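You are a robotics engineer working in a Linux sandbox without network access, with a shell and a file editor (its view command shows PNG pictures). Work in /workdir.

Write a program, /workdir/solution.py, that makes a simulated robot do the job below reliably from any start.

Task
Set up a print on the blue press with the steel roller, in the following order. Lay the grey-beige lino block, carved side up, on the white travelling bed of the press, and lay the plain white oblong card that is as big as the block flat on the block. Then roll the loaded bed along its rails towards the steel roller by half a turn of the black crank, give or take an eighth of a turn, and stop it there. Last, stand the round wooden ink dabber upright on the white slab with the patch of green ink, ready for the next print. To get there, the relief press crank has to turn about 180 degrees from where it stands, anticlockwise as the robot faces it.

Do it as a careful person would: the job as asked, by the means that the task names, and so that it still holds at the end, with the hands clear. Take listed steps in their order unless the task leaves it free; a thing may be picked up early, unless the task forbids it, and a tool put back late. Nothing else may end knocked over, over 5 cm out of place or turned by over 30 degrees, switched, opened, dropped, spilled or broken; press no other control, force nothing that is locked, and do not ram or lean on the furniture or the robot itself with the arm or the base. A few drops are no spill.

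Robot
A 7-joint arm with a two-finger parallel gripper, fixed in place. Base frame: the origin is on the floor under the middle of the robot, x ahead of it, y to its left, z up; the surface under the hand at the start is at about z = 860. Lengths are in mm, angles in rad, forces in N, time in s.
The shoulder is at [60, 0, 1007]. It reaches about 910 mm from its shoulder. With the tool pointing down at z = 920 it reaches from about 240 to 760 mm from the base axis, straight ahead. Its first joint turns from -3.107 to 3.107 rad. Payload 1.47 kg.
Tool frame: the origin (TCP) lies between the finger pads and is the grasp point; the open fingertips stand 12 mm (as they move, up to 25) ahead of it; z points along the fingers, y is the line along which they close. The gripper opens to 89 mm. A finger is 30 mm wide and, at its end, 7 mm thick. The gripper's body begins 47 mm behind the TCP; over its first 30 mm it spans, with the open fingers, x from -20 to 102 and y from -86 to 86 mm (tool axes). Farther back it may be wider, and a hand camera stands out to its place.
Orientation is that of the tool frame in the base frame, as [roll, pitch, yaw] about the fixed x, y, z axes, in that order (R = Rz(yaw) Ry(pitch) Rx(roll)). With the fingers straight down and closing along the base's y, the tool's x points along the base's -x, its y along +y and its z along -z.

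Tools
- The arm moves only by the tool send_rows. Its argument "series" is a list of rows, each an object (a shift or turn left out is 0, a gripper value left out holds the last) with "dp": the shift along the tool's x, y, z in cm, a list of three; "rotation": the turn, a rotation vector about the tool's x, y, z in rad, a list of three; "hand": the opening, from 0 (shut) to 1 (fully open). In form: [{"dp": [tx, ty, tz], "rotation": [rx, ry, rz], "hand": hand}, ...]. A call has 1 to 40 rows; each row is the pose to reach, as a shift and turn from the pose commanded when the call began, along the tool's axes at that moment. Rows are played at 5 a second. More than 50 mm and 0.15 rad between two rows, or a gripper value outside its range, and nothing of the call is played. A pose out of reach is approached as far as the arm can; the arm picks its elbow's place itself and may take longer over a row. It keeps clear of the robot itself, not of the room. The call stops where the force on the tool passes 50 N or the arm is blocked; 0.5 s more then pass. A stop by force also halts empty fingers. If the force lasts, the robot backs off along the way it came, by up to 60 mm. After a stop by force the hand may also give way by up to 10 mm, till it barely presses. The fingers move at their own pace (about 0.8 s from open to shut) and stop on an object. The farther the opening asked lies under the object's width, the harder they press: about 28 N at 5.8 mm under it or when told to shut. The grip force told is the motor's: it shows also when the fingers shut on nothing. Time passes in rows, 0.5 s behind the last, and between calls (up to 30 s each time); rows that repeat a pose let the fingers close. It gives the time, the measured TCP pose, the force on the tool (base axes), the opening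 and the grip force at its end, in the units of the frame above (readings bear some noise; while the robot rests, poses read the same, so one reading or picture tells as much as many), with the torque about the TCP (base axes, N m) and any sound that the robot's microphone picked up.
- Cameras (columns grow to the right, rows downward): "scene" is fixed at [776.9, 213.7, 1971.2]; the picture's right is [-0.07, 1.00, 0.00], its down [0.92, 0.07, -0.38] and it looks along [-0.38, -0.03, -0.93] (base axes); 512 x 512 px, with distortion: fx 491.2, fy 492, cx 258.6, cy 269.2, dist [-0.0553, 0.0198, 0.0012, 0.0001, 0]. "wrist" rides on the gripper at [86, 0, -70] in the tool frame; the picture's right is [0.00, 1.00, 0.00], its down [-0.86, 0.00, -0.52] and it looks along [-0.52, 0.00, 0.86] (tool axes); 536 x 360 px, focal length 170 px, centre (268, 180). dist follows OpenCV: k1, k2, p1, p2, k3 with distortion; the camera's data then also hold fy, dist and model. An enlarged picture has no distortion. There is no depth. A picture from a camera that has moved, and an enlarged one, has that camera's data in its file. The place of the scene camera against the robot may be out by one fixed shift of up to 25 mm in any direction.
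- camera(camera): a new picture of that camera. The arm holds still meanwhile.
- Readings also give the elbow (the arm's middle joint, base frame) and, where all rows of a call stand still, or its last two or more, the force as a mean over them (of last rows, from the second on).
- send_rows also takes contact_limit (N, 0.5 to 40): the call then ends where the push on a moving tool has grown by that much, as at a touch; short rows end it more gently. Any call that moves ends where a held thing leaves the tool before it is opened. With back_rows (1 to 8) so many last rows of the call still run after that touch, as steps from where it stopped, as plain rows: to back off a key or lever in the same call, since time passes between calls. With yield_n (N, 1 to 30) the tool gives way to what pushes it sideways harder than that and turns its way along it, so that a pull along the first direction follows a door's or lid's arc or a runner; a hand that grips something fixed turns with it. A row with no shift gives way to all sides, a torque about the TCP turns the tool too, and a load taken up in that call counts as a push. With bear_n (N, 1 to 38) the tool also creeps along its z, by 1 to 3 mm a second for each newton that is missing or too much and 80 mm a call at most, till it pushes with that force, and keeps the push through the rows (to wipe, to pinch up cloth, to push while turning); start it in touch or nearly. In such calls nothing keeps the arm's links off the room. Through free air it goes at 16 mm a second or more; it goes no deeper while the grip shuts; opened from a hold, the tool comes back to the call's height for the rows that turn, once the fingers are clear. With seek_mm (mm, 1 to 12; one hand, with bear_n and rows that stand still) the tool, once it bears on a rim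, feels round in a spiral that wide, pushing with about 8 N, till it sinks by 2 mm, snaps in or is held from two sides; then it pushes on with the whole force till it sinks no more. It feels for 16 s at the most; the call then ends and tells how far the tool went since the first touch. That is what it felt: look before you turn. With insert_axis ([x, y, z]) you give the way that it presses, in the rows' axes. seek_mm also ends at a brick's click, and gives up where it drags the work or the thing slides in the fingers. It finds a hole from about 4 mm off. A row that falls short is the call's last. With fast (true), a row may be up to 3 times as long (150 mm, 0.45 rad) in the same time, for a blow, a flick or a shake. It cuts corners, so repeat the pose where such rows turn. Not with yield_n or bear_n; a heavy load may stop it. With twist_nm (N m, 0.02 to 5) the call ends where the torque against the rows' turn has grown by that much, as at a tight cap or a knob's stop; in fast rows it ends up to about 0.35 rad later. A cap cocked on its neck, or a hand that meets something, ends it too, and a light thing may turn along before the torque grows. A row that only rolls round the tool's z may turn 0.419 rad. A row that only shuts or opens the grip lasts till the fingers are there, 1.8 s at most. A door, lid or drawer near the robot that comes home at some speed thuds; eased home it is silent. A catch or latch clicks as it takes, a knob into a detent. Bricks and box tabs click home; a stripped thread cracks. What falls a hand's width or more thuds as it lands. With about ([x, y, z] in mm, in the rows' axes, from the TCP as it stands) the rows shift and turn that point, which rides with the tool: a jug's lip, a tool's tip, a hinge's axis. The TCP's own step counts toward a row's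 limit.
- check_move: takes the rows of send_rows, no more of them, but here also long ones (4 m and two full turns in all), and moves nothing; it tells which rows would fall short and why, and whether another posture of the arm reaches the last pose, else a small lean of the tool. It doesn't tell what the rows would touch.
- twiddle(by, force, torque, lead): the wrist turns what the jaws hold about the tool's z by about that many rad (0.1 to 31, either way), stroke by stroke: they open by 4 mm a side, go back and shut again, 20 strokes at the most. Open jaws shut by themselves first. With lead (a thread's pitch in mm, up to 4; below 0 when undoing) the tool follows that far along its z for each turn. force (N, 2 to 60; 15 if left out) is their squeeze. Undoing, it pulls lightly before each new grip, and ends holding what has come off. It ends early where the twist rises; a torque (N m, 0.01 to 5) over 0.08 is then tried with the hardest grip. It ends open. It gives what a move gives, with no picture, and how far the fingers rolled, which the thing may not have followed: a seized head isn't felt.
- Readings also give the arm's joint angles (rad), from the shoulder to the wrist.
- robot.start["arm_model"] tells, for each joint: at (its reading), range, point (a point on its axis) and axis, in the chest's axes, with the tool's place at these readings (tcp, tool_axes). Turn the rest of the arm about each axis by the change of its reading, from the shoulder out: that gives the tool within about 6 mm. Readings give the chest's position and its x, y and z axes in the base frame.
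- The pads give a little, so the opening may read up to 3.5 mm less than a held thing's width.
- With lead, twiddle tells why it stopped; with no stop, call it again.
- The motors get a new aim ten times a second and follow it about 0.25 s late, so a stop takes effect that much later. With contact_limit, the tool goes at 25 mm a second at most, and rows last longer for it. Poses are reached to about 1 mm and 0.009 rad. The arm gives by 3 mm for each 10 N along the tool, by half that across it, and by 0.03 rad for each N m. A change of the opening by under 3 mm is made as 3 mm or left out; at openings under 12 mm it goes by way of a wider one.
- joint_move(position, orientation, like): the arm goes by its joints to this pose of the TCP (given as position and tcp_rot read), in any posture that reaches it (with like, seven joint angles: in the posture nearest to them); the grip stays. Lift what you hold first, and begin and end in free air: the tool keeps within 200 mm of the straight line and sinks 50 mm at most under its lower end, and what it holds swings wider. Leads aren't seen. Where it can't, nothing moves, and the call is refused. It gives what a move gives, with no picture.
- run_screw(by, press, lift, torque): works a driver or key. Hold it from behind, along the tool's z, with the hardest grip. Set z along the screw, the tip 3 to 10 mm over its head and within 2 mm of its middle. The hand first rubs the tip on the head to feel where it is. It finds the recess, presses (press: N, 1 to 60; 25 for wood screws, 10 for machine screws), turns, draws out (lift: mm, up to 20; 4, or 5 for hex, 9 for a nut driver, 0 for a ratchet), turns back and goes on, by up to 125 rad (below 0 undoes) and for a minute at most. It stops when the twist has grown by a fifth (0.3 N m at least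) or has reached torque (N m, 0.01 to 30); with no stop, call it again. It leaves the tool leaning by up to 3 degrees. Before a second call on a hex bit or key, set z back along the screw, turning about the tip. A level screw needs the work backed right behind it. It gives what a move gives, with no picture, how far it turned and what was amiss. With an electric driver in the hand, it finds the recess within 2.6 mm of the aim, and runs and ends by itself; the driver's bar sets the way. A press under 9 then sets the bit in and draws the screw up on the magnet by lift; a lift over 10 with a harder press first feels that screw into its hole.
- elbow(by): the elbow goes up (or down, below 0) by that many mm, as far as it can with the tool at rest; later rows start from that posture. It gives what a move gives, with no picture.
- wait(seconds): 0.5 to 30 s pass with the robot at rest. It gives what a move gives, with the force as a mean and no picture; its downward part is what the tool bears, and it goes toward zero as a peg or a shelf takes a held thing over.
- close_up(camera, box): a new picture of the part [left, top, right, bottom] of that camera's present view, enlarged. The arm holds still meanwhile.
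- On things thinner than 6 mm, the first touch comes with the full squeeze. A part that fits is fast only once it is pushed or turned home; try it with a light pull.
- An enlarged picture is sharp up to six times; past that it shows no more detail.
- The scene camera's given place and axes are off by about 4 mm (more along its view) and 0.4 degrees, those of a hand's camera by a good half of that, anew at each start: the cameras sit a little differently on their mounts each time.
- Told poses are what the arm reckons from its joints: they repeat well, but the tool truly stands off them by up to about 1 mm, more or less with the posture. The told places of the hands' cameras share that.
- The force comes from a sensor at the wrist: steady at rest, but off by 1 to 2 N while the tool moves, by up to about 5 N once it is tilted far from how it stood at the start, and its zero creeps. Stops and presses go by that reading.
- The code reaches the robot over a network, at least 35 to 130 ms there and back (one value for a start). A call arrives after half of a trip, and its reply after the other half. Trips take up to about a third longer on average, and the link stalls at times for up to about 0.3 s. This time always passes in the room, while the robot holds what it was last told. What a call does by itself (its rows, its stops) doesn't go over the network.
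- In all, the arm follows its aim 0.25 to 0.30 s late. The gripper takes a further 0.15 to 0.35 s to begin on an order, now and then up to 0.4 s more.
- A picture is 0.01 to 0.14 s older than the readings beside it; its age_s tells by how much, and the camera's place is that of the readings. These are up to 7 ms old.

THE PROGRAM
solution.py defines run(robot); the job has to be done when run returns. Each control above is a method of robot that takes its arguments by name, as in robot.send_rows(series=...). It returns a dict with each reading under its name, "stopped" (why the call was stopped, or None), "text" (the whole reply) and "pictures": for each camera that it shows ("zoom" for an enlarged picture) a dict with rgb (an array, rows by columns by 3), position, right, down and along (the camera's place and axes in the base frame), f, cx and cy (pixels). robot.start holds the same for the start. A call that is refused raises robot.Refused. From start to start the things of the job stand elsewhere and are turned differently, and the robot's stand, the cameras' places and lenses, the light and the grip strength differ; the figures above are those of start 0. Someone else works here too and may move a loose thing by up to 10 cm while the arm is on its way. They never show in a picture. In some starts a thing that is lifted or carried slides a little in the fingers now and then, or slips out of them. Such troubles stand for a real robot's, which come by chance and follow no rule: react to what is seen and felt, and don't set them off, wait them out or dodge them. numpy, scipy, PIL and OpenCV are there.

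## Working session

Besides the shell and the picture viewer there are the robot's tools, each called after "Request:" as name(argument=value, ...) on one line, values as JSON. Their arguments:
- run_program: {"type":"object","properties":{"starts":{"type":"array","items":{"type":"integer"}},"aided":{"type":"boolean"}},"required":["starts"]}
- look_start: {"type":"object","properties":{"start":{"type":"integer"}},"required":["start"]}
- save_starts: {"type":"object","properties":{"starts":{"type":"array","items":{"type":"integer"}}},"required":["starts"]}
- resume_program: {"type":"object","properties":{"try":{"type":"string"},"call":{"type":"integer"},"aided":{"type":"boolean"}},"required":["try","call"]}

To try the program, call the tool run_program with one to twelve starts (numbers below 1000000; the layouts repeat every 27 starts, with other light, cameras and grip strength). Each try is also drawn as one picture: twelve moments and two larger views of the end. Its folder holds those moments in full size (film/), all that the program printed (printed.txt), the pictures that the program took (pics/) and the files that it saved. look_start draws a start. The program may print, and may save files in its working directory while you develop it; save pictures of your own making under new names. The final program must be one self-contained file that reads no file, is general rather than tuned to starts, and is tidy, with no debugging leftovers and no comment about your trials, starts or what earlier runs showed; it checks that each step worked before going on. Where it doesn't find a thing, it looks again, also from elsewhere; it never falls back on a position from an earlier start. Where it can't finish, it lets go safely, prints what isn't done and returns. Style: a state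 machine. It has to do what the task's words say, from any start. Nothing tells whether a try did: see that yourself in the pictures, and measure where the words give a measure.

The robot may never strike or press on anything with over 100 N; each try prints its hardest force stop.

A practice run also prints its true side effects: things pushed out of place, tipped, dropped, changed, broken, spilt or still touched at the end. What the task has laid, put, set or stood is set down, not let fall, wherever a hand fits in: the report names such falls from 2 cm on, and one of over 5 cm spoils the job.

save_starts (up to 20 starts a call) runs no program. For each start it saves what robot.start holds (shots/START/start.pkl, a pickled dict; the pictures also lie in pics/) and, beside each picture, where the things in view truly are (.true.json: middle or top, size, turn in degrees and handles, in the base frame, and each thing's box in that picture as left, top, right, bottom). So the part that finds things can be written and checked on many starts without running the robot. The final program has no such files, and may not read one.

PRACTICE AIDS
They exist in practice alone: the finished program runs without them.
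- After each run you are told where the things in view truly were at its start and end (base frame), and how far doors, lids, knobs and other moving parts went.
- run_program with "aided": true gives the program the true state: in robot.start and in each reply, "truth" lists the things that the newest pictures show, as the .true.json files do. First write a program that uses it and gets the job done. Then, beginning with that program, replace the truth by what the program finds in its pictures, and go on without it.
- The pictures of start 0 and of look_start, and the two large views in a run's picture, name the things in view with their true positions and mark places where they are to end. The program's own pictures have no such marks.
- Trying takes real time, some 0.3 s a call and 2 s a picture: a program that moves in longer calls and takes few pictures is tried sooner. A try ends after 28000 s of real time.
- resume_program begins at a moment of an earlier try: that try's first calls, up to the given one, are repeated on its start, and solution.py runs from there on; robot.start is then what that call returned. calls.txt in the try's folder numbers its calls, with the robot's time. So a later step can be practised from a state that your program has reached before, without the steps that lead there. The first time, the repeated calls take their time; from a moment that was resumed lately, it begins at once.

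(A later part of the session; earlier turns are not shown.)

```bash
cd /workdir; cat src/a_head.py src/b_arm.py
```

```text
"""Sets up a print: block on the bed, card on the block, half a turn of the crank, dabber on the ink.

The block and the card are too wide and too thin to be picked off the bench, so each is slid part way
over the bench's front edge, pinched by its faces, and hinged down again where it belongs.

Everything is reckoned in the press's frame (mm, rad): the origin lies on the floor under the middle
of the roller, x runs along the rails to the right, y away from the robot and z up.
"""
from collections import Counter, namedtuple
from itertools import product

import cv2
import numpy as np
from scipy.interpolate import RegularGridInterpolator
from scipy.ndimage import gaussian_filter1d
from scipy.spatial.transform import Rotation

rad = np.radians
UP = np.array([0.0, 0.0, 1.0])
QUARTER = np.pi / 2

# The press and the things of the job.
BENCH_Z, BENCH_LEFT = 860.0, -360.0
BED_Z = 946.0
BED_HALF = np.array([120.0, 90.0])
BED_X = -163.0                # middle of the bed while the crank points up
BED_TRAVEL = 28.0             # mm for each rad of the crank
CRANK_Z, CRANK_RADIUS = 980.0, 85.0
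HANDLE_Y, HANDLE_RADIUS = (-175.0, -123.0), 12.0
SHEET_HALF = np.array([60.0, 45.0])
THICKNESS = {"block": 6.0, "card": 0.7}
SLAB_HALF, SLAB_THICKNESS = np.array([65.0, 60.0]), 8.0
DABBER_RADIUS, DABBER_HEIGHT = 23.0, 95.0

# The hand.
FULL_GAP = 89.0
CAMERA = np.array([86.0, 0.0, -70.0])
SIGHT = np.array([-0.225, 0.0, 0.974])       # a line of sight from the camera that clears the fingers well
WRIST_LENGTH = 247.0
TRAVEL_Z = 1140.0             # the arm changes its posture at this height

Way = namedtuple("Way", "p R gap")      # a pose of the tool and the opening of the fingers


class Trouble(Exception):
    """A step went amiss; the job looks again and goes on."""


class GiveUp(Exception):
    """The job can't be finished."""


# ---------------------------------------------------------------- geometry

def heading(angle):
    """Level unit vector(s) at that angle from the x axis."""
    angle = np.asarray(angle, float)
    return np.stack([np.cos(angle), np.sin(angle), np.zeros_like(angle)], -1)


def yawed(angle):
    """Rotation matrix (or matrices) about the vertical."""
    x = heading(angle)
    return np.stack([x, np.cross(UP, x), np.broadcast_to(UP, x.shape)], -1)


def wrap(angle, period=2 * np.pi):
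    return (angle + period / 2) % period - period / 2


def apart(a, b):
    """The level distance between two places."""
    return np.hypot(a[0] - b[0], a[1] - b[1])


def at_height(point, z):
    return np.array([point[0], point[1], z], float)


def leaning(course, lean):
    """The turn that swings fingers which point down towards `course`."""
    return Rotation.from_rotvec(lean * heading(course - QUARTER)).as_matrix()


def upright(yaw, lean=0.0):
    """Fingers down and side by side; the camera faces `yaw` and the fingers lean that way."""
    return leaning(yaw, lean) @ yawed(yaw) @ np.diag([1.0, -1.0, -1.0])


def flatwise(yaw, dip, camera_side):
    """One finger over the other, pointing along `yaw` and `dip` below level; camera left (1) or right (-1)."""
    z = np.array([np.cos(dip), 0.0, -np.sin(dip)])
    x = np.array([0.0, camera_side, 0.0])
    return yawed(yaw) @ np.column_stack([x, np.cross(z, x), z])


def shifted(way, by):
    return way._replace(p=way.p + by)


def subdivide(paths, step, turn):
    """Cuts paths of equally many ways into short steps: positions, orientations and gaps, each [path, step]."""
    p, R, gap = (np.array([[way[k] for way in path] for path in paths], float) for k in range(3))
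    out = [(p[:, 0], R[:, 0], gap[:, 0])]
    for i in range(p.shape[1] - 1):
        shift = p[:, i + 1] - p[:, i]
        twist = Rotation.from_matrix(R[:, i].transpose(0, 2, 1) @ R[:, i + 1]).as_rotvec()
        need = max(np.linalg.norm(shift, axis=1).max() / step, np.linalg.norm(twist, axis=1).max() / turn)
        count = max(1, int(np.ceil(need)))
        for t in np.arange(1, count + 1) / count:
            out.append((p[:, i] + t * shift, R[:, i] @ Rotation.from_rotvec(t * twist).as_matrix(),
                        gap[:, i] + t * (gap[:, i + 1] - gap[:, i])))
    return tuple(np.stack(column, 1) for column in zip(*out))


def placed(points, p, R):
    """Points given in the tool's frame [..., n, 3], with the tool at the poses p, R."""
    return points @ np.swapaxes(R, -1, -2) + p[..., None, :]


def outline(pose, half, z):
    """Corners (the first four) and further rim points of rectangles at pose[..., (x, y, yaw)]."""
    rim = np.array([(1, 1), (-1, 1), (-1, -1), (1, -1), (1, 0), (-1, 0),
                    (0.33, 1), (-0.33, 1), (0.33, -1), (-0.33, -1)]) * half
    pose = np.asarray(pose, float)
    middle = np.concatenate([pose[..., :2], np.full(pose.shape[:-1] + (1,), z)], -1)
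    return placed(np.pad(rim, ((0, 0), (0, 1))), middle, yawed(pose[..., 2]))


def handle_point(angle, y):
    """Axis of the crank's handle; the angle runs anticlockwise from the top, as the robot faces it."""
    angle, y = np.broadcast_arrays(angle, y)
    return np.stack([-CRANK_RADIUS * np.sin(angle), y, CRANK_Z + CRANK_RADIUS * np.cos(angle)], -1)


def shortfall(value, wanted, least=0.0):
    """A cost: 0 from `wanted` up, 1 at `least`, and endless below that."""
    return np.where(value < least, np.inf, (np.maximum(wanted - value, 0) / (wanted - least)) ** 2)


# ---------------------------------------------------------------- shapes of the hand and the room

def knuckle_angle(gap):
    return np.arcsin((gap / 2 - 9) / 55)


def tip_length(gap):
    """How far the fingertips stand ahead of the TCP."""
    return 55 * np.cos(knuckle_angle(gap)) - 29.9


def hand_spheres(gap):
    """Centres [..., n, 3] and radii of spheres that fill the hand, bar the very fingertips."""
    gap = np.asarray(gap, float)
    tip, swing = tip_length(gap), knuckle_angle(gap) + rad(27)
    spheres = [(0, 0, -150, 42), (0, 0, -195, 42), (0, 0, -240, 48),
               (-42, 0, -101, 24), (55, 0, -100, 22), (86, 0, -78, 27)]
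    for side in (-1, 1):
        spheres += [(0, side * 27, -72, 27), (0, side * 18, -110, 36),
                    (0, side * (23 + 55 * np.sin(swing)), 55 * np.cos(swing) - 97, 14)]
        spheres += [(x, side * (gap / 2 + 5), tip - back, 9) for x in (-8, 8) for back in (22, 38)]
    centres = np.stack([np.stack(np.broadcast_arrays(x, y, z, gap)[:3], -1) for x, y, z, _ in spheres], -2)
    return centres, np.array([sphere[3] for sphere in spheres], float)


def fingertips(gap):
    """Points that fill the last centimetres of both fingers."""
    return np.array([(x, side * (gap / 2 + part * np.interp(back, (0, 10), (6, 13))), tip_length(gap) - back)
                     for x in np.linspace(-16, 16, 17) for side in (-1, 1)
                     for part in np.linspace(0, 1, 4) for back in np.arange(0, 16, 1.0)])


def pushing_offset(R, gap, ahead, height):
    """From the spot on the ground under the edge that the fingers push along `ahead`, to the TCP.

    The fingers just touch the ground, and the pushed edge reaches up to `height`."""
    points = fingertips(gap) @ R.T
    ground = points[:, 2].min()
    low = points[points[:, 2] <= ground + height]
    front = low[low @ ahead > (low @ ahead).max() - 0.5]
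    return -at_height(front.mean(0), ground)


def box(xs, ys, zs):
    """An upright box as (middle, half sizes, yaw)."""
    ends = np.array([xs, ys, zs], float)
    return ends.mean(1), np.abs(ends[:, 1] - ends[:, 0]) / 2, 0.0


def standing(pose, half, z, height):
    """The box round a thing that rests at the height z; it reaches well down into what bears the thing."""
    return at_height(pose, z + height / 2 - 50), np.array([*half, height / 2 + 50]), pose[2]


def bench(edge):
    """The bench, whose front is at y = `edge`."""
    return box((BENCH_LEFT, 2000), (edge, 190), (0, BENCH_Z))


def crank_boxes(angle):
    x, _, z = handle_point(angle, 0.0)
    reach = HANDLE_RADIUS + 2
    return [box((x - reach, x + reach), (HANDLE_Y[0] - 2, -112), (z - reach, z + reach)),
            box((min(x, 0) - 12, max(x, 0) + 12), (-126, -112), (min(z, CRANK_Z) - 12, max(z, CRANK_Z) + 12))]


def furniture(edge):
    """The press without its crank, and what stands round it."""
    return [box((BENCH_LEFT, 2000), (edge - 30, 190), (0, BENCH_Z - 55)),   # drawers and their handles
            box((-2000, 2000), (158, 600), (0, 1040)),                      # upstand
            box((-2000, 2000), (175, 600), (0, 2500)),                      # wall
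            box((-2000, 2000), (20, 600), (1310, 2500)),                    # shelf
            box((-2000, -385), (-170, 600), (0, 1100)),                     # drying rack
            box((-2000, -370), (80, 600), (0, 1500)),
            box((440, 2000), (-215, 600), (0, 1150)),                       # things farther along the bench
            box((450, 2000), (edge, 600), (0, BENCH_Z + 20)),
            box((-292, 297), (-118, 118), (0, BENCH_Z + 13)),               # foot of the press
            box((-285, 290), (-91, 91), (0, BED_Z)),                        # rails and bed
            box((-30, 30), (-100, 100), (0, 1012)),                         # roller
            box((-50, 50), (-114, -92), (0, 1054)),                         # side frames
            box((-50, 50), (92, 114), (0, 1054))]


def clearance(boxes, points):
    """Distance from each point to the nearest box; below 0 inside one."""
    x, y, z = np.moveaxis(np.asarray(points, np.float32), -1, 0).copy()
    best = np.full(x.shape, 1000, np.float32)
    for middle, half, yaw in boxes:
        (mx, my, mz), (hx, hy, hz) = middle.tolist(), half.tolist()
        a, b = x - mx, y - my
        if yaw:
            cos, sin = float(np.cos(yaw)), float(np.sin(yaw))
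            a, b = cos * a + sin * b, cos * b - sin * a
        a, b, c = np.abs(a) - hx, np.abs(b) - hy, np.abs(z - mz) - hz
        outside = np.sqrt(np.maximum(a, 0) ** 2 + np.maximum(b, 0) ** 2 + np.maximum(c, 0) ** 2)
        best = np.minimum(best, outside + np.minimum(np.maximum(np.maximum(a, b), c), 0))
    return best


def hand_room(boxes, p, R, gap):
    """The distance of the hand, at each of the poses, from the nearest box."""
    centres, radii = hand_spheres(gap)
    return (clearance(boxes, placed(centres, p, R)) - radii).min(-1)


def hand_cost(boxes, p, R, gap, least=2.0):
    """The cost of the hand's nearness to the boxes along the poses [..., step]; endless where it would meet one."""
    centres, radii = hand_spheres(gap)
    points = placed(centres, p, R).astype(np.float32)
    return sum(shortfall((clearance([one], points) - radii).min((-1, -2)), 18.0, least) for one in boxes)


def rod_distance(points, a, b):
    """Distance of points [..., n, 3] from the segment a to b."""
    a, span = a[..., None, :], (b - a)[..., None, :]
    t = np.clip(((points - a) * span).sum(-1) / (span * span).sum(-1), 0, 1)
    return np.linalg.norm(points - a - t[..., None] * span, axis=-1)


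# ---------------------------------------------------------------- the arm

class Kinematics:
    """The arm's model, for many postures at once; `origin` and `axes` place the working frame in the base frame."""

    def __init__(self, start, origin, axes):
        model = start["arm_model"]
        chest = axes.T @ np.array(start["chest axes"]).T
        offset = axes.T @ (np.array(start["chest position"]) - origin)
        self.at = np.array(model["at"])
        self.low, self.high = np.array(model["range"]).T
        self.points = np.array(model["point"]) @ chest.T + offset
        self.axes = np.array(model["axis"]) @ chest.T
        self.axes /= np.linalg.norm(self.axes, axis=1, keepdims=True)
        self.tcp = chest @ model["tcp"] + offset
        self.tool = chest @ np.array(model["tool_axes"]).T
        self.shoulder = self.points[0]
        self.forward = np.arctan2(chest[1, 0], chest[0, 0])
        self.pole = axes.T @ (np.array([-108.0, 163.0, 0.0]) - origin)      # it carries the scene camera

    def chain(self, q):
        """For postures q[n, 7]: a point on each joint's axis, the axes, and the tool's pose."""
        R, t = np.tile(np.eye(3), (len(q), 1, 1)), np.zeros((len(q), 3))
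        points, axes = [], []
        for j in range(7):
            points.append(R @ self.points[j] + t)
            axes.append(R @ self.axes[j])
            R = R @ Rotation.from_rotvec(np.outer(q[:, j] - self.at[j], self.axes[j])).as_matrix()
            t = points[j] - R @ self.points[j]
        return np.stack(points, 1), np.stack(axes, 1), R @ self.tcp + t, R @ self.tool

    def solve(self, q, p, R, rounds):
        """Takes the postures to the poses by the least change; gives them and what they miss by (mm)."""
        lever = 300.0
        for remaining in range(rounds, -1, -1):
            points, axes, tcp, tool = self.chain(q)
            miss = np.hstack([(p - tcp) / lever, Rotation.from_matrix(R @ tool.transpose(0, 2, 1)).as_rotvec()])
            if not remaining:
                return q, np.linalg.norm(miss, axis=1) * lever
            Jt = np.concatenate([np.cross(axes, tcp[:, None] - points) / lever, axes], 2)
            dq = (Jt @ np.linalg.solve(Jt.transpose(0, 2, 1) @ Jt + 2e-3 * np.eye(6), miss[..., None]))[..., 0]
            q = np.clip(q + dq / np.maximum(1, 2 * np.abs(dq).max(1, keepdims=True)), self.low, self.high)

    def guesses(self, p, R):
        """Elbow-up postures [pose, guess, 7] from which to solve for the poses."""
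        reach = p - WRIST_LENGTH * R[:, :, 2] - self.shoulder
        bearing = wrap(np.arctan2(reach[:, 1], reach[:, 0]) - self.forward)
        shapes = np.array([(-swivel, 0.1, swivel, 1.2, 0.0, 1.2, roll)
                           for swivel in (-0.6, 0.0, 0.6) for roll in (-1.8, 1.8)])
        return shapes + bearing[:, None, None] * np.eye(7)[0]

    def room_to_move(self, boxes, q):
        """How far the links stay from the boxes, and the wrist and hand from the rest of the robot."""
        points, axes, tcp, tool = self.chain(q)
        upper, elbow, wrist = points[:, 2], points[:, 3], points[:, 4]
        links = np.stack([wrist - back * axes[:, 4] for back in (0, 90, 180, 270)] + [elbow, upper], 1)
        centres, radii = hand_spheres(FULL_GAP / 2)
        hand = np.concatenate([placed(centres, tcp, tool), wrist[:, None]], 1)
        radii = np.append(radii, 50)
        foot, mast = at_height(self.shoulder, 0), at_height(self.pole, 2000)
        return np.min([clearance(boxes, links).min(1) - 60,
                       (rod_distance(hand, foot, self.shoulder) - radii).min(1) - 70,
                       (rod_distance(hand, self.shoulder, upper) - radii).min(1) - 55,
                       (rod_distance(hand, self.pole, mast) - radii).min(1) - 30,
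                       rod_distance(links, self.pole, mast).min(1) - 90], 0)

    def follow(self, boxes, q, p, R):
        """The cost of following the poses p, R [n, step] from the postures q; endless where it fails."""
        worst, margin, room, jerk = np.zeros(len(q)), np.full(len(q), np.inf), np.full(len(q), np.inf), 0.0
        for i in range(p.shape[1]):
            before = q
            q, miss = self.solve(q, p[:, i], R[:, i], 3)
            worst = np.maximum(worst, miss)
            jerk = np.maximum(jerk, np.abs(q - before).max(1))
            margin = np.minimum(margin, np.minimum(q - self.low, self.high - q).min(1))
            room = np.minimum(room, self.room_to_move(boxes, q))
        return (shortfall(-worst, -0.2, -1.5) + 2 * shortfall(margin, 0.5, 0.05) + 3 * shortfall(room, 50)
                + shortfall(-jerk, -0.3, -0.8))

    def swings_are_clear(self, boxes, q_from, q_to):
        """Whether the joints can go straight between the postures [n, 7], without straying or coming too near."""
        q = np.linspace(*np.broadcast_arrays(q_from, q_to), 24)
        _, _, tcp, tool = self.chain(q.reshape(-1, 7))
        room = np.minimum(self.room_to_move(boxes, q.reshape(-1, 7)), hand_room(boxes, tcp, tool, FULL_GAP) - 15)
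        room, tcp = room.reshape(len(q), -1), tcp.reshape(len(q), -1, 3).swapaxes(0, 1)
        stray = rod_distance(tcp, tcp[:, 0], tcp[:, -1] + 1e-3).max(1)
        sink = np.minimum(tcp[:, 0, 2], tcp[:, -1, 2]) - tcp[..., 2].min(1)
        return (room.min(0) > np.minimum(np.minimum(room[0], room[-1]) - 5, 0)) & (stray < 170) & (sink < 40)


class Arm:
    """Moves the robot, in the working frame."""

    def __init__(self, robot):
        self.robot, self.reply, self.gap = robot, robot.start, FULL_GAP
        self.camera_error = np.zeros(3)        # how far the hand's camera sits off its told place, in the tool's frame
        self.set_frame(np.zeros(3), np.eye(3))

    def set_frame(self, origin, axes):
        self.origin, self.axes = origin, axes
        self.model = Kinematics(self.robot.start, origin, axes)

    def move_frame(self, pose):
        self.set_frame(self.origin + self.axes @ at_height(pose, 0), self.axes @ yawed(pose[2]))

    @property
    def here(self):
        R = Rotation.from_euler("xyz", self.reply["tcp_rot"]).as_matrix()
        return Way(self.axes.T @ (np.array(self.reply["position"]) - self.origin), self.axes.T @ R, self.gap)

    @property
    def posture(self):
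        return np.array(self.reply["joint angles"])

    @property
    def holding(self):
        return self.gap == 0 and self.reply["finger_gap"] > 0.3

    def overhead(self, way):
        """The pose from which `way` is approached: high, nearly upright, in front of the shelf, well in reach."""
        axis, excess = np.cross(UP, way.R[:, 2]), max(np.arccos(np.clip(-way.R[2, 2], -1, 1)) - rad(25), 0.0)
        R = Rotation.from_rotvec(excess * axis / max(np.linalg.norm(axis), 1e-6)).as_matrix() @ way.R
        p = np.array([way.p[0], np.clip(way.p[1], -340.0, -190.0), np.clip(way.p[2], TRAVEL_Z, TRAVEL_Z + 100)])
        reach = p - WRIST_LENGTH * R[:, 2] - self.model.shoulder
        beyond = np.hypot(*reach[:2]) / np.sqrt(630.0 ** 2 - reach[2] ** 2)
        return Way(p - at_height(reach, 0) * max(1 - 1 / beyond, 0), R, way.gap)

    def rows(self, ways):
        p0, R0, _ = self.here
        return [{"dp": (R0.T @ (p - p0) / 10).tolist(),
                 "rotation": Rotation.from_matrix(R0.T @ R).as_rotvec().tolist(),
                 "hand": float(np.clip(gap / FULL_GAP, 0, 1))} for p, R, gap in ways]

    def try_move(self, ways, step=30.0, turn=0.12, slack=8.0, **options):
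        """Goes through the ways. Gives None on arrival, else why it stopped."""
        steps = [Way(*way) for way in zip(*(part[0, 1:] for part in subdivide([[self.here, *ways]], step, turn)))]
        while steps:
            batch, steps = steps[:38], steps[38:]
            self.reply = self.robot.send_rows(series=self.rows(batch + batch[-1:] * 2), **options)
            self.gap = batch[-1].gap
            if self.reply["stopped"]:
                if batch[0].gap != batch[-1].gap:
                    self.gap = self.reply["finger_gap"]
                return self.reply["stopped"]
            if "out of reach" in self.reply["text"] or np.linalg.norm(self.here.p - batch[-1].p) > slack:
                return "the arm fell short"
        return None

    def move(self, ways, **options):
        stopped = self.try_move(ways, **options)
        if stopped:
            raise Trouble(stopped)

    def grip(self, gap):
        self.reply = self.robot.send_rows(series=[{"hand": gap / FULL_GAP}] * 3)
        self.gap = gap

    def feel_down(self, expected, beyond, force):
        """Sinks until it touches, at most `beyond` under the expected height of the TCP; tells whether it did."""
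        while True:
            start = self.here
            stopped = self.try_move([start._replace(p=at_height(start.p, expected - beyond))],
                                    step=2.0, contact_limit=force)
            if stopped and "changed" not in stopped:
                raise Trouble(stopped)
            z = self.here.p[2]
            if not stopped or z < expected + 2.5 or z > start.p[2] - 1.5:      # an early touch is felt twice
                return bool(stopped)

    def scrape(self, ways, free_force):
        """Goes along the ways bearing lightly on the surface; `free_force` is the reading in free air."""
        press = {"bear_n": float(max(1.0, free_force + 2.5)), "insert_axis": (-self.here.R[2]).tolist()}
        self.move([self.here], **press)
        level = (self.here.p - ways[0].p)[2] * UP
        self.move([shifted(way, level) for way in ways[1:]], step=8.0, turn=0.08, **press)

    def swing(self, way, posture):
        """Goes to the pose by the joints; tells whether it got there."""
        try:
            self.reply = self.robot.joint_move(
                position=(self.axes @ way.p + self.origin).tolist(),
                orientation=Rotation.from_matrix(self.axes @ way.R).as_euler("xyz").tolist(), like=posture.tolist())
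        except self.robot.Refused:
            return False
        if self.reply["stopped"]:
            raise Trouble(self.reply["stopped"])
        return np.linalg.norm(self.here.p - way.p) < 10

    def swing_round(self, boxes, way, posture):
        """Like swing, but by way of a further posture where the direct way isn't free."""
        model = self.model
        if model.swings_are_clear(boxes, self.posture[None], posture)[0] and self.swing(way, posture):
            return True
        scatter = np.random.default_rng(0).normal(size=(300, 7)) * (0.5, 0.5, 0.3, 0.5, 0.5, 0.5, 0.6)
        vias = np.clip((self.posture + posture) / 2 + scatter, model.low + 0.2, model.high - 0.2)
        room = model.room_to_move(boxes, vias)
        clear = model.swings_are_clear(boxes, self.posture, vias) & model.swings_are_clear(boxes, vias, posture)
        _, _, tcp, tool = model.chain(vias)
        clear &= (room > 20) & (hand_room(boxes, tcp, tool, FULL_GAP) > 50) & (tcp[:, 1] < -150)
        for k in sorted(np.flatnonzero(clear), key=lambda k: np.abs(scatter[k]).sum() - min(room[k], 100) / 40)[:3]:
            if self.swing(Way(tcp[k], tool[k], self.gap), vias[k]):
                return model.swings_are_clear(boxes, self.posture[None], posture)[0] and self.swing(way, posture)
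        return False

    def rank(self, boxes, paths, costs, most=60):
        """How the arm can follow the paths from overhead and back, best first: (cost, index, first posture)."""
        paths = [[self.overhead(path[0]), *path, self.overhead(path[-1])] for path in paths]
        p, R, gap = subdivide(paths, 20.0, 0.2)
        costs = np.asarray(costs, float) + 2 * hand_cost(boxes, p, R, gap)
        free = [i for i in np.argsort(costs)[:most] if np.isfinite(costs[i])]
        if not free:
            return []
        p, R, _ = subdivide([paths[i] for i in free], 45.0, 0.25)
        guesses = self.model.guesses(p[:, 0], R[:, 0])
        owner = np.repeat(np.arange(len(free)), guesses.shape[1])
        q, miss = self.model.solve(guesses.reshape(-1, 7), p[owner, 0], R[owner, 0], 30)
        q, owner = q[miss < 1], owner[miss < 1]
        if not len(q):
            return []
        index = np.array(free)[owner]
        total = (costs[index] + self.model.follow(boxes, q, p[owner], R[owner])
                 + 0.05 * np.abs(q - self.posture).sum(1) + 0.15 * np.abs(q[:, [2, 4]]).sum(1) + (q[:, 5] < 0))
        return [(total[k], index[k], q[k]) for k in np.argsort(total) if np.isfinite(total[k])]

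    def approach(self, boxes, paths, costs):
        """Goes to the start of the best path that the arm can follow. Gives its index, or None."""
        for _, index, posture in self.rank(boxes, paths, costs)[:8]:
            path, above = paths[index], self.overhead(paths[index][0])
            if not self.swing_round(boxes, above, posture):
                continue
            p, R, _ = subdivide([[above, *path]], 45.0, 0.25)
            if (np.isfinite(self.model.follow(boxes, self.posture[None], p, R)[0])
                    and "every row is in reach" in self.robot.check_move(series=self.rows(path))["text"]):
                self.move(path[:1])
                return index
        return None
```

```bash
cd /workdir; cat src/c_slide.py; cat src/z_aided.py
```

```text
# ---------------------------------------------------------------- sliding and pinching the flat things
# A sheet (the block or the card) has the pose (x, y, yaw of its long side). A push is (side, bend, length):
# both fingers bear on one edge and drive the sheet along yaw + side * 90 degrees, on an arc of that curvature.

PUSH_BEND = (1 / 150, 1 / 100)           # the tightest arcs for a push on a short and on a long edge
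PUSH_LEVER = (3000.0, 2600.0)            # on an arc the fingers bear off the middle by this times the bend
RUN_UP = 9.0                             # the fingers come down this far behind the edge
INSET = 15.0                             # the sheet's middle stays this far within the bench's edge
PINCH_DIP, LAY_DIP = rad(40), rad(42)
PINCH_DEPTH, PINCH_CREEP = 33.0, 5.0     # the sheet ends this much less deep in the fingers as they shut


def slid(pose, side, bend, length):
    """Where a push takes the sheet."""
    turn = bend * length
    chord = length * np.sinc(turn / (2 * np.pi))
    course = pose[..., 2] + side * QUARTER + turn / 2
    return np.stack([pose[..., 0] + chord * np.cos(course), pose[..., 1] + chord * np.sin(course),
                     pose[..., 2] + turn], -1)


def length_to(pose, side, bend, y):
    """How long a push must be to bring the sheet's middle forward to y; NaN where it never does."""
    course = pose[..., 2] + side * QUARTER
    with np.errstate(invalid="ignore"):
        arrival = -np.arccos(np.cos(course) - bend * (y - pose[..., 1]))
        return (wrap(arrival - course) * np.sign(bend)) / np.abs(bend)


class Stance:
    """A way to hold the hand for a push along x: its orientation, its opening, and how little it is liked."""

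    def __init__(self, R, gap, cost):
        self.R, self.gap, self.cost = R, gap, cost
        self.offset = {name: pushing_offset(R, gap, heading(0.0), thickness)
                       for name, thickness in THICKNESS.items()}
        self.toes = np.array([(x, side * (gap / 2 + out), tip_length(gap) - back)
                              for x in (-16, 16) for side in (-1, 1) for out, back in ((6, 0), (13, 10))])

    def poses(self, name, track, side, bend):
        """The tool's poses [..., step] as it pushes a sheet along `track` with its fingertips on the bench."""
        side, bend = np.asarray(side)[..., None], np.asarray(bend)[..., None]
        contact = np.stack(np.broadcast_arrays(-SHEET_HALF[side % 2], -np.take(PUSH_LEVER, side % 2) * bend, 0), -1)
        frames = yawed(track[..., 2] + side * QUARTER)
        p = track * (1, 1, 0) + BENCH_Z * UP + (frames @ (contact + self.offset[name])[..., None])[..., 0]
        return p, frames @ self.R


# The hand stands upright or leans over the sheet, with the fingers side by side or, for narrow places, shut.
STANCES = sorted([Stance(R, 36.0, 0.5 * lean) for lean in rad([0, 20, 35, 48])
                  for R in (upright(0.0, -lean), upright(np.pi, lean))]
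                 + [Stance(flatwise(0.0, QUARTER, side), 0.0, 0.8) for side in (1, -1)],
                 key=lambda stance: stance.cost)


def push_track(pose, side, bend, length, count):
    """Poses [..., count + 1] along pushes, the first of them a run-up behind the sheet."""
    side, bend, length = (np.asarray(value)[..., None] for value in (side, bend, length))
    along = np.concatenate([np.full(length.shape, -RUN_UP), length * np.linspace(0, 1, count)], -1)
    return slid(pose[..., None, :], side, np.where(along < 0, 0, bend), along)


class Pinch:
    """A hold on a sheet's near long edge, and the poses that hinge it up or down about its far edge."""

    def __init__(self, name, camera_side, offset, depth):
        self.thickness, self.camera_side, self.offset, self.depth = THICKNESS[name], camera_side, offset, depth

    @staticmethod
    def at_edge(pose, edge, camera_side):
        """For sheets over the bench's edge: the hand's course, its offset to the left, and the depth it gets."""
        skew = wrap(pose[..., 2], np.pi)
        least = 12.0 if camera_side < 0 else -25.0      # on the right, the camera must miss the press's side frame
        offset = np.clip(25 * skew / rad(15), least, 25.0)
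        overhang = (SHEET_HALF[1] - (pose[..., 1] - edge) / np.cos(skew)
                    + offset * np.tan(skew) - 16 * np.abs(np.tan(skew)))
        return skew + QUARTER, offset, np.minimum((overhang - 3) / np.cos(PINCH_DIP), PINCH_DEPTH)

    @staticmethod
    def is_possible(pose, edge, camera_side, spare=0.0):
        """Whether enough of the sheet stands over the edge; `spare` (0 to 1) leaves room for a push's error."""
        course, _, depth = Pinch.at_edge(pose, edge, camera_side)
        return ((depth >= 27 + 4 * spare) & (pose[..., 1] - edge >= 2 + 11 * spare)
                & (np.abs(course - QUARTER) <= rad(43 - 7 * spare)))

    def hinged(self, middle, course, dip, slope, gap):
        """The lower finger bears the near edge of a sheet that rises by `slope` from where it lay at `middle`."""
        ahead, left = heading(course), heading(course + QUARTER)
        edge = (middle + SHEET_HALF[1] * ahead + self.offset * left
                - 2 * SHEET_HALF[1] * (np.cos(slope) * ahead - np.sin(slope) * UP))
        along, across = np.cos(dip) * ahead - np.sin(dip) * UP, np.sin(dip) * ahead + np.cos(dip) * UP
        return Way(edge + (self.depth - tip_length(gap)) * along + gap / 2 * across,
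                   flatwise(course, dip, self.camera_side), gap)

    def held(self, middle, course, dip):
        """The shut hand holds the sheet with its far edge where it would be if it lay at `middle`."""
        return self.hinged(middle, course, dip, dip, self.thickness)._replace(gap=0.0)

    def rim(self):
        """Points round the held sheet, in the tool's frame."""
        tcp, R, _ = self.held(np.zeros(3), QUARTER, 0.0)
        return (outline((0, 0, 0), SHEET_HALF, 0.0) - tcp) @ R

    def pick_up(self, middle, course):
        """The ways down in front of the bench, and those that get under the sheet and hinge it up."""
        wide = (self.thickness + 9 + self.depth * np.sin(PINCH_DIP)) / np.cos(PINCH_DIP)
        narrow, ahead = self.thickness + 14, heading(course)
        under = self.hinged(middle, course, PINCH_DIP, 0.0, wide)
        before = shifted(under, -40 * ahead - 4 * UP)
        top = PINCH_DIP - 7 / (2 * SHEET_HALF[1])
        lift = [self.hinged(middle, course, PINCH_DIP, t * top, np.interp(t, (0.15, 1), (wide, narrow)))
                for t in np.linspace(0, 1, 7)]
        raised = shifted(self.held(middle, course, PINCH_DIP), 2 * ahead + 4 * UP)._replace(gap=narrow)
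        return [shifted(before, 100 * UP), before], [shifted(under, -4 * UP), *lift, raised]

    def let_down(self, middle, course):
        """From where the far edge touches: the ways that open, lower the near edge and draw out."""
        gap, back = 36.0, -heading(course)
        first = LAY_DIP - (gap - self.thickness) / (4 * SHEET_HALF[1])
        last = np.arcsin((2 + 7 * np.cos(LAY_DIP) + self.depth * np.sin(LAY_DIP)) / (2 * SHEET_HALF[1]))
        ways = [self.hinged(middle, course, LAY_DIP, slope, gap) for slope in np.linspace(first, last, 4)]
        return ways + [shifted(ways[-1], out * back + up * UP) for out, up in ((32, 0), (40, 25), (55, 45))]


class Transfer:
    """The ways that take a sheet from `pose` at the bench's edge to `end`, where the hand's course is `end_course`.

    It is carried along the lane y = `lane`, with its far edge at the height z and tilted by `dip`."""

    def __init__(self, name, pose, edge, end, end_course, camera_side, lane, z, dip):
        course, offset, depth = Pinch.at_edge(pose, edge, camera_side)
        middle, high = at_height(pose, BENCH_Z), BED_Z + 32
        self.pinch = pinch = Pinch(name, camera_side, offset, depth)
        self.down, self.lift = pinch.pick_up(middle, course)
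        pinch.depth -= PINCH_CREEP
        self.carry = [pinch.held(middle + 22 * heading(course) + 18 * UP, course, PINCH_DIP),
                      pinch.held(np.array([pose[0], lane, z]), course, dip),
                      pinch.held(np.array([end[0], lane, z]), end_course, dip),
                      pinch.held(np.array([end[0], lane, high]), end_course, dip),
                      pinch.held(at_height(end, high), end_course, LAY_DIP)]
        self.path = self.down + self.lift + self.carry + pinch.let_down(end, end_course)

    def sheet_room(self, boxes):
        """How near the carried sheet comes to the boxes."""
        p, R, _ = subdivide([self.carry], 15.0, 0.1)
        return clearance(boxes, placed(self.pinch.rim(), p, R)).min()


class EdgeChart:
    """How awkward it is for the arm to take a sheet to the bed from each place and skew at the bench's edge."""

    def __init__(self, arm, boxes, edge, end):
        xs, skews = np.arange(-300.0, 340.0, 30.0), rad([-36, -18, 0, 18, 36])
        paths = [Transfer("block", np.array([x, edge + INSET, skew]), edge, end, QUARTER, side,
                          -250.0, BENCH_Z + 22, rad(55)).path for side, x, skew in product((1, -1), xs, skews)]
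        costs = np.full(len(paths), np.inf)
        for cost, index, _ in arm.rank(boxes, paths, np.zeros(len(paths)), most=None)[::-1]:
            costs[index] = cost
        costs = np.minimum(0.6 * np.where(np.isfinite(costs), costs - min(costs.min(), 100), np.inf), 8.0)
        self.tables = {side: RegularGridInterpolator((xs, skews), table, bounds_error=False, fill_value=np.inf)
                       for side, table in zip((1, -1), costs.reshape(2, len(xs), len(skews)))}
        self.failures = []           # poses from which the arm found no way after all

    def cost(self, pose, camera_side):
        place = np.column_stack([pose[:, 0], wrap(pose[:, 2], np.pi)])
        cost = self.tables[camera_side](place) + 0.5 * (place[:, 1] / rad(40)) ** 2
        for x, _, yaw in self.failures:
            cost += 12 * np.exp(-(((place - (x, wrap(yaw, np.pi))) / (35, rad(15))) ** 2).sum(1))
        return cost


class SlidePlanner:
    """Finds up to three pushes that leave a sheet over the bench's edge where the hand can pinch it."""

    def __init__(self, name, fixed, loose, edge, chart):
        self.name, self.edge, self.chart = name, edge, chart
        self.fixed, self.loose, self.boxes = fixed, loose, fixed + loose + [bench(edge)]

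    def pinch_cost(self, pose, mind_the_hand):
        """How awkward the pinch is at the poses [n, 3]; endless where there is none."""
        best = np.full(len(pose), np.inf)
        for camera_side in (1, -1):
            fit = Pinch.is_possible(pose, self.edge, camera_side, spare=1.0)
            cost = self.chart.cost(pose[fit], camera_side)
            if mind_the_hand:
                course, offset, _ = Pinch.at_edge(pose[fit], self.edge, camera_side)
                way = Pinch(self.name, camera_side, 0.0, PINCH_DEPTH).held(BENCH_Z * UP, 0.0, PINCH_DIP)
                p = pose[fit] * (1, 1, 0) + yawed(course) @ way.p + offset[:, None] * heading(course + QUARTER)
                cost += hand_cost(self.boxes, p[:, None], (yawed(course) @ way.R)[:, None], 20.0, 4.0)
            best[fit] = np.minimum(best[fit], cost)
        return best

    def stance_cost(self, stance, track, side, bend):
        """The cost of the pushes in that stance; endless where the hand would meet something."""
        p, R = stance.poses(self.name, track, side, bend)
        toes = placed(stance.toes, p + UP, R)
        cost = (stance.cost + hand_cost(self.boxes, p, R, stance.gap, 3.0)
                + shortfall(clearance(self.fixed + self.loose, toes).min((-1, -2)), 10.0, 3.0))
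        within = (toes[..., ::2, 1] - self.edge).reshape(toes.shape[:-2] + (2, 2)).max(-2)
        climbs = ((within[..., 0, :] < 3) & (within.max(-2) > -3)).any(-1)
        off_bench = (within[..., 0, :].max(-1) < 3) | (toes[..., 0].min((-1, -2)) < BENCH_LEFT + 5)
        return np.where(climbs | off_bench, np.inf, cost)

    def push_cost(self, pose, push):
        """The cost of the pushes [n, 3] from the poses; endless where the sheet or the hand would meet something."""
        side, bend, length = push[:, 0].astype(int), push[:, 1], push[:, 2]
        track = push_track(pose, side, bend, length, 7)
        rim, cost = outline(track[:, 1:], SHEET_HALF, BENCH_Z - 25), np.zeros(len(push))
        for boxes, weight, wanted, least in ((self.loose, 3, 14.0, -3.0), (self.fixed, 2, 6.0, -7.0)):
            room = clearance(boxes, rim).min(2)
            on_the_way = room[:, 1:].min(1) - np.minimum(room[:, 0], 0)      # an overlap at the start may be left
            cost += weight * shortfall(np.minimum(on_the_way, room[:, -1]), wanted, least)
        inset = np.minimum(track[:, 1:, 1] - self.edge, track[:, 1:, 0] - BENCH_LEFT - 30)
        cost[inset.min(1) < np.minimum(inset[:, 0], INSET) - 2] = np.inf
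        hand = np.full(len(push), np.inf)
        for stance in STANCES:
            open_ = np.isfinite(cost) & (hand > stance.cost + 0.4)
            hand[open_] = np.minimum(
                hand[open_], self.stance_cost(stance, track[open_][:, [0, 2, 4, 7]], side[open_], bend[open_]))
        return cost + hand

    def options(self, pose, lengths):
        """All pushes from the poses [n, 3], to the edge or by the given lengths: (from which pose, push, end)."""
        kinds = np.array([(side, PUSH_BEND[side % 2] * part) for side in range(4) for part in (-1, -0.5, 1e-4, 0.5, 1)])
        parent, kind = (grid.ravel() for grid in np.indices((len(pose), len(kinds))))
        side, bend = kinds[kind].T
        reach = length_to(pose[parent], side, bend, self.edge + INSET)
        length = np.concatenate([reach] + [np.full(len(parent), value) for value in lengths])
        parent, side, bend = (np.tile(column, len(lengths) + 1) for column in (parent, side, bend))
        keep = (length > 1) & (length < 260) & (np.abs(bend * length) < rad(100))
        parent, push = parent[keep], np.column_stack([side, bend, length])[keep]
        return parent, push, slid(pose[parent], *push.T)

    def plan(self, start):
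        """First pushes of the best plans, best first; failing those, pushes that bring the sheet into the open."""
        pose, spent, first, found = start[None], np.zeros(1), None, []
        for depth in range(3):
            parent, push, end = self.options(pose, np.arange(20, 230, 20) if depth < 2 else ())
            cost = spent[parent] + 1 + push[:, 2] / 250 + 0.4 * np.abs(push[:, 1] * push[:, 2])
            opening = push if first is None else first[parent]
            total = cost + self.pinch_cost(end, mind_the_hand=False)
            order = np.argsort(total)[:min(2500, np.isfinite(total).sum())]
            total = (cost[order] + self.push_cost(pose[parent[order]], push[order])
                     + self.pinch_cost(end[order], mind_the_hand=True))
            found += [(total[k], tuple(opening[order[k]])) for k in np.flatnonzero(np.isfinite(total))]
            if depth == 2 or min(found, default=(np.inf,))[0] < depth + 2.9:
                break
            order = np.argsort(cost)
            order = order[(end[order, 1] > self.edge + 5) & (end[order, 1] < -160)]
            if depth:
                cell = np.round(end[order] / (15, 15, rad(10))).astype(int) % (1000, 1000, 18)
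                order = order[np.sort(np.unique(cell, axis=0, return_index=True)[1])][:5000]
            cost = cost[order] + self.push_cost(pose[parent[order]], push[order])
            free = np.isfinite(cost)
            pose, spent, first = end[order[free]], cost[free], opening[order[free]]
            if not depth:
                gain = abs(start[1] - self.edge - 90) - np.abs(pose[:, 1] - self.edge - 90)
                found += [(100 + spent[k] - gain[k] / 30, tuple(first[k])) for k in np.flatnonzero(gain > 8)]
        return [(int(side), bend, length) for side, bend, length in dict.fromkeys(push for _, push in sorted(found))]




np.set_printoptions(precision=1, suppress=True, linewidth=200)
NAMES={'block':'lino block','card':'printing card','slab':'ink slab','dabber':'ink dabber','bed':'relief press bed top'}
import pickle, time, sys, builtins
class Spy:
    def __init__(s,r): s.r=r; s.pics=[]; s.T={}; s.job=None
    def __getattr__(s,n):
        f=getattr(s.r,n)
        if n=='joint_move':
            def g(**k):
                try: return f(**k)
                except s.r.Refused as e: print('   refused',str(e)[:150]); raise
            return g
        if n not in('camera','close_up'): return f
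        def g(**k):
            r=f(**k); T={t['name']:t for t in r.get('truth',[])}; s.T.update(T); a=s.job.arm
            fr=sys._getframe(1); calls=[]
            while fr and fr.f_code.co_name!='run': calls.append(fr.f_code.co_name); fr=fr.f_back
            s.pics.append(dict(pic=list(r['pictures'].values())[0],truth=T,origin=a.origin,axes=a.axes,here=tuple(a.here),gap=a.reply['finger_gap'],step=s.job.step,calls=[c for c in calls if c!='g'],error=a.camera_error.copy(),places=dict(s.job.places),edge=s.job.edge))
            return r
        return g
def told(j,name):
    t=j.robot.T.get(NAMES[name]); p=j.places.get(name); a=j.arm
    s=f"{name} {'-' if p is None else np.r_[p[:2],np.degrees(wrap(p[2],np.pi))]} z{j.levels.get(name,0):.0f}"
    if t and p is not None:
        c=a.axes.T@(np.array(t['centre'])-a.origin); y=rad(t['yaw'])-np.arctan2(a.axes[1,0],a.axes[0,0])
        s+=f" err {np.r_[p[:2]-c[:2],np.degrees(wrap(p[2]-y,np.pi))*(name!='dabber')]} z{t['foot_top_z'][0]:.0f} t{t['tilt']}"
    return s
def frame_err(j):
    t=j.robot.T.get('relief press crank'); a=j.arm
    if not t: return ''
    v=a.axes.T@-np.array(t['axis']); return f"frame err {(a.axes.T@(np.array(t['pivot'])-a.origin))[:2]} {np.degrees(np.arctan2(-v[0],v[1])):.1f} true crank {t['now']}"
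def trace(cls,name,fmt):
    f=getattr(cls,name)
    def g(self,*a,**k):
        r=f(self,*a,**k); s=fmt(self,a,k,r)
        if s: print(s)
        return r
    g.__name__=name; setattr(cls,name,g)
trace(Arm,'try_move',lambda s,a,k,r: f"   move t={s.reply['time_s']:.0f} {s.here.p} err {s.here.p-a[0][-1].p} f {np.array(s.reply['ft_force'])} gap {s.reply['finger_gap']} {str(r)[:60]}" if r and 'changed' not in r or VERBOSE else '')
trace(Arm,'feel_down',lambda s,a,k,r: f"   feel {r} {s.here.p[2]-a[0]:.1f}")
trace(Arm,'swing',lambda s,a,k,r: f"   swing {r} q {s.posture} dq {s.posture-a[1]}" if not r or np.abs(s.posture-a[1]).max()>.35 else '')
trace(Arm,'grip',lambda s,a,k,r: f"   grip {a[0]:.0f} {s.reply['finger_gap']} {s.reply['finger_force']}")
trace(Arm,'approach',lambda s,a,k,r: f"   approach {r}/{len(a[1])} q {s.posture}" if len(a[1][0])>2 or r is None else '')
trace(Job,'locate_on_bench',lambda s,a,k,r: f"  bench {r} {told(s,a[0])} edge {s.edge:.1f}")
trace(Job,'locate_on_bed',lambda s,a,k,r: f"  bed {r} {told(s,a[0])} | {told(s,'block') if a[0]=='card' else ''}")
trace(Job,'has_moved',lambda s,a,k,r: f"  MOVED {told(s,a[0])}" if r else '')
trace(Job,'locate_dabber',lambda s,a,k,r: f"  {told(s,'dabber')}")
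trace(Job,'locate_crank',lambda s,a,k,r: f"  crank {np.degrees(s.crank):.0f} bed {s.bed_x:.1f} {frame_err(s)}")
trace(Job,'check_camera',lambda s,a,k,r: f"  camera {s.arm.camera_error} {frame_err(s)} shoulder {s.arm.model.shoulder}")
trace(Job,'survey_bench',lambda s,a,k,r: f"  edge {s.edge:.1f} "+' | '.join(told(s,n) for n in LOOKS))
for n in 'find_sheet slide_sheet lay_sheet check_sheet square_sheet find_crank turn_crank find_dabber move_dabber recover'.split():
    trace(Job,n,lambda s,a,k,r: f"-> {r.__name__} (step {s.step}, t={s.arm.reply['time_s']:.0f})" if r.__name__!='find_sheet' else '')
VERBOSE=False
LOG=open('log.txt','w')
def print(*a):
    builtins.print(*a,file=LOG,flush=True)
    if not str(a[0]).startswith(('  ','->')): builtins.print(str(a[0])[:110])
def run(robot):
    spy=Spy(robot); j=spy.job=Job(spy)
    try: j.run()
    finally: builtins.print(dict((k[1][:6]+str(k[0]),v) for k,v in j.visits.items() if k[1] in MOST_VISITS and v>1)); pickle.dump(spy.pics,open('views.pkl','wb'))
```

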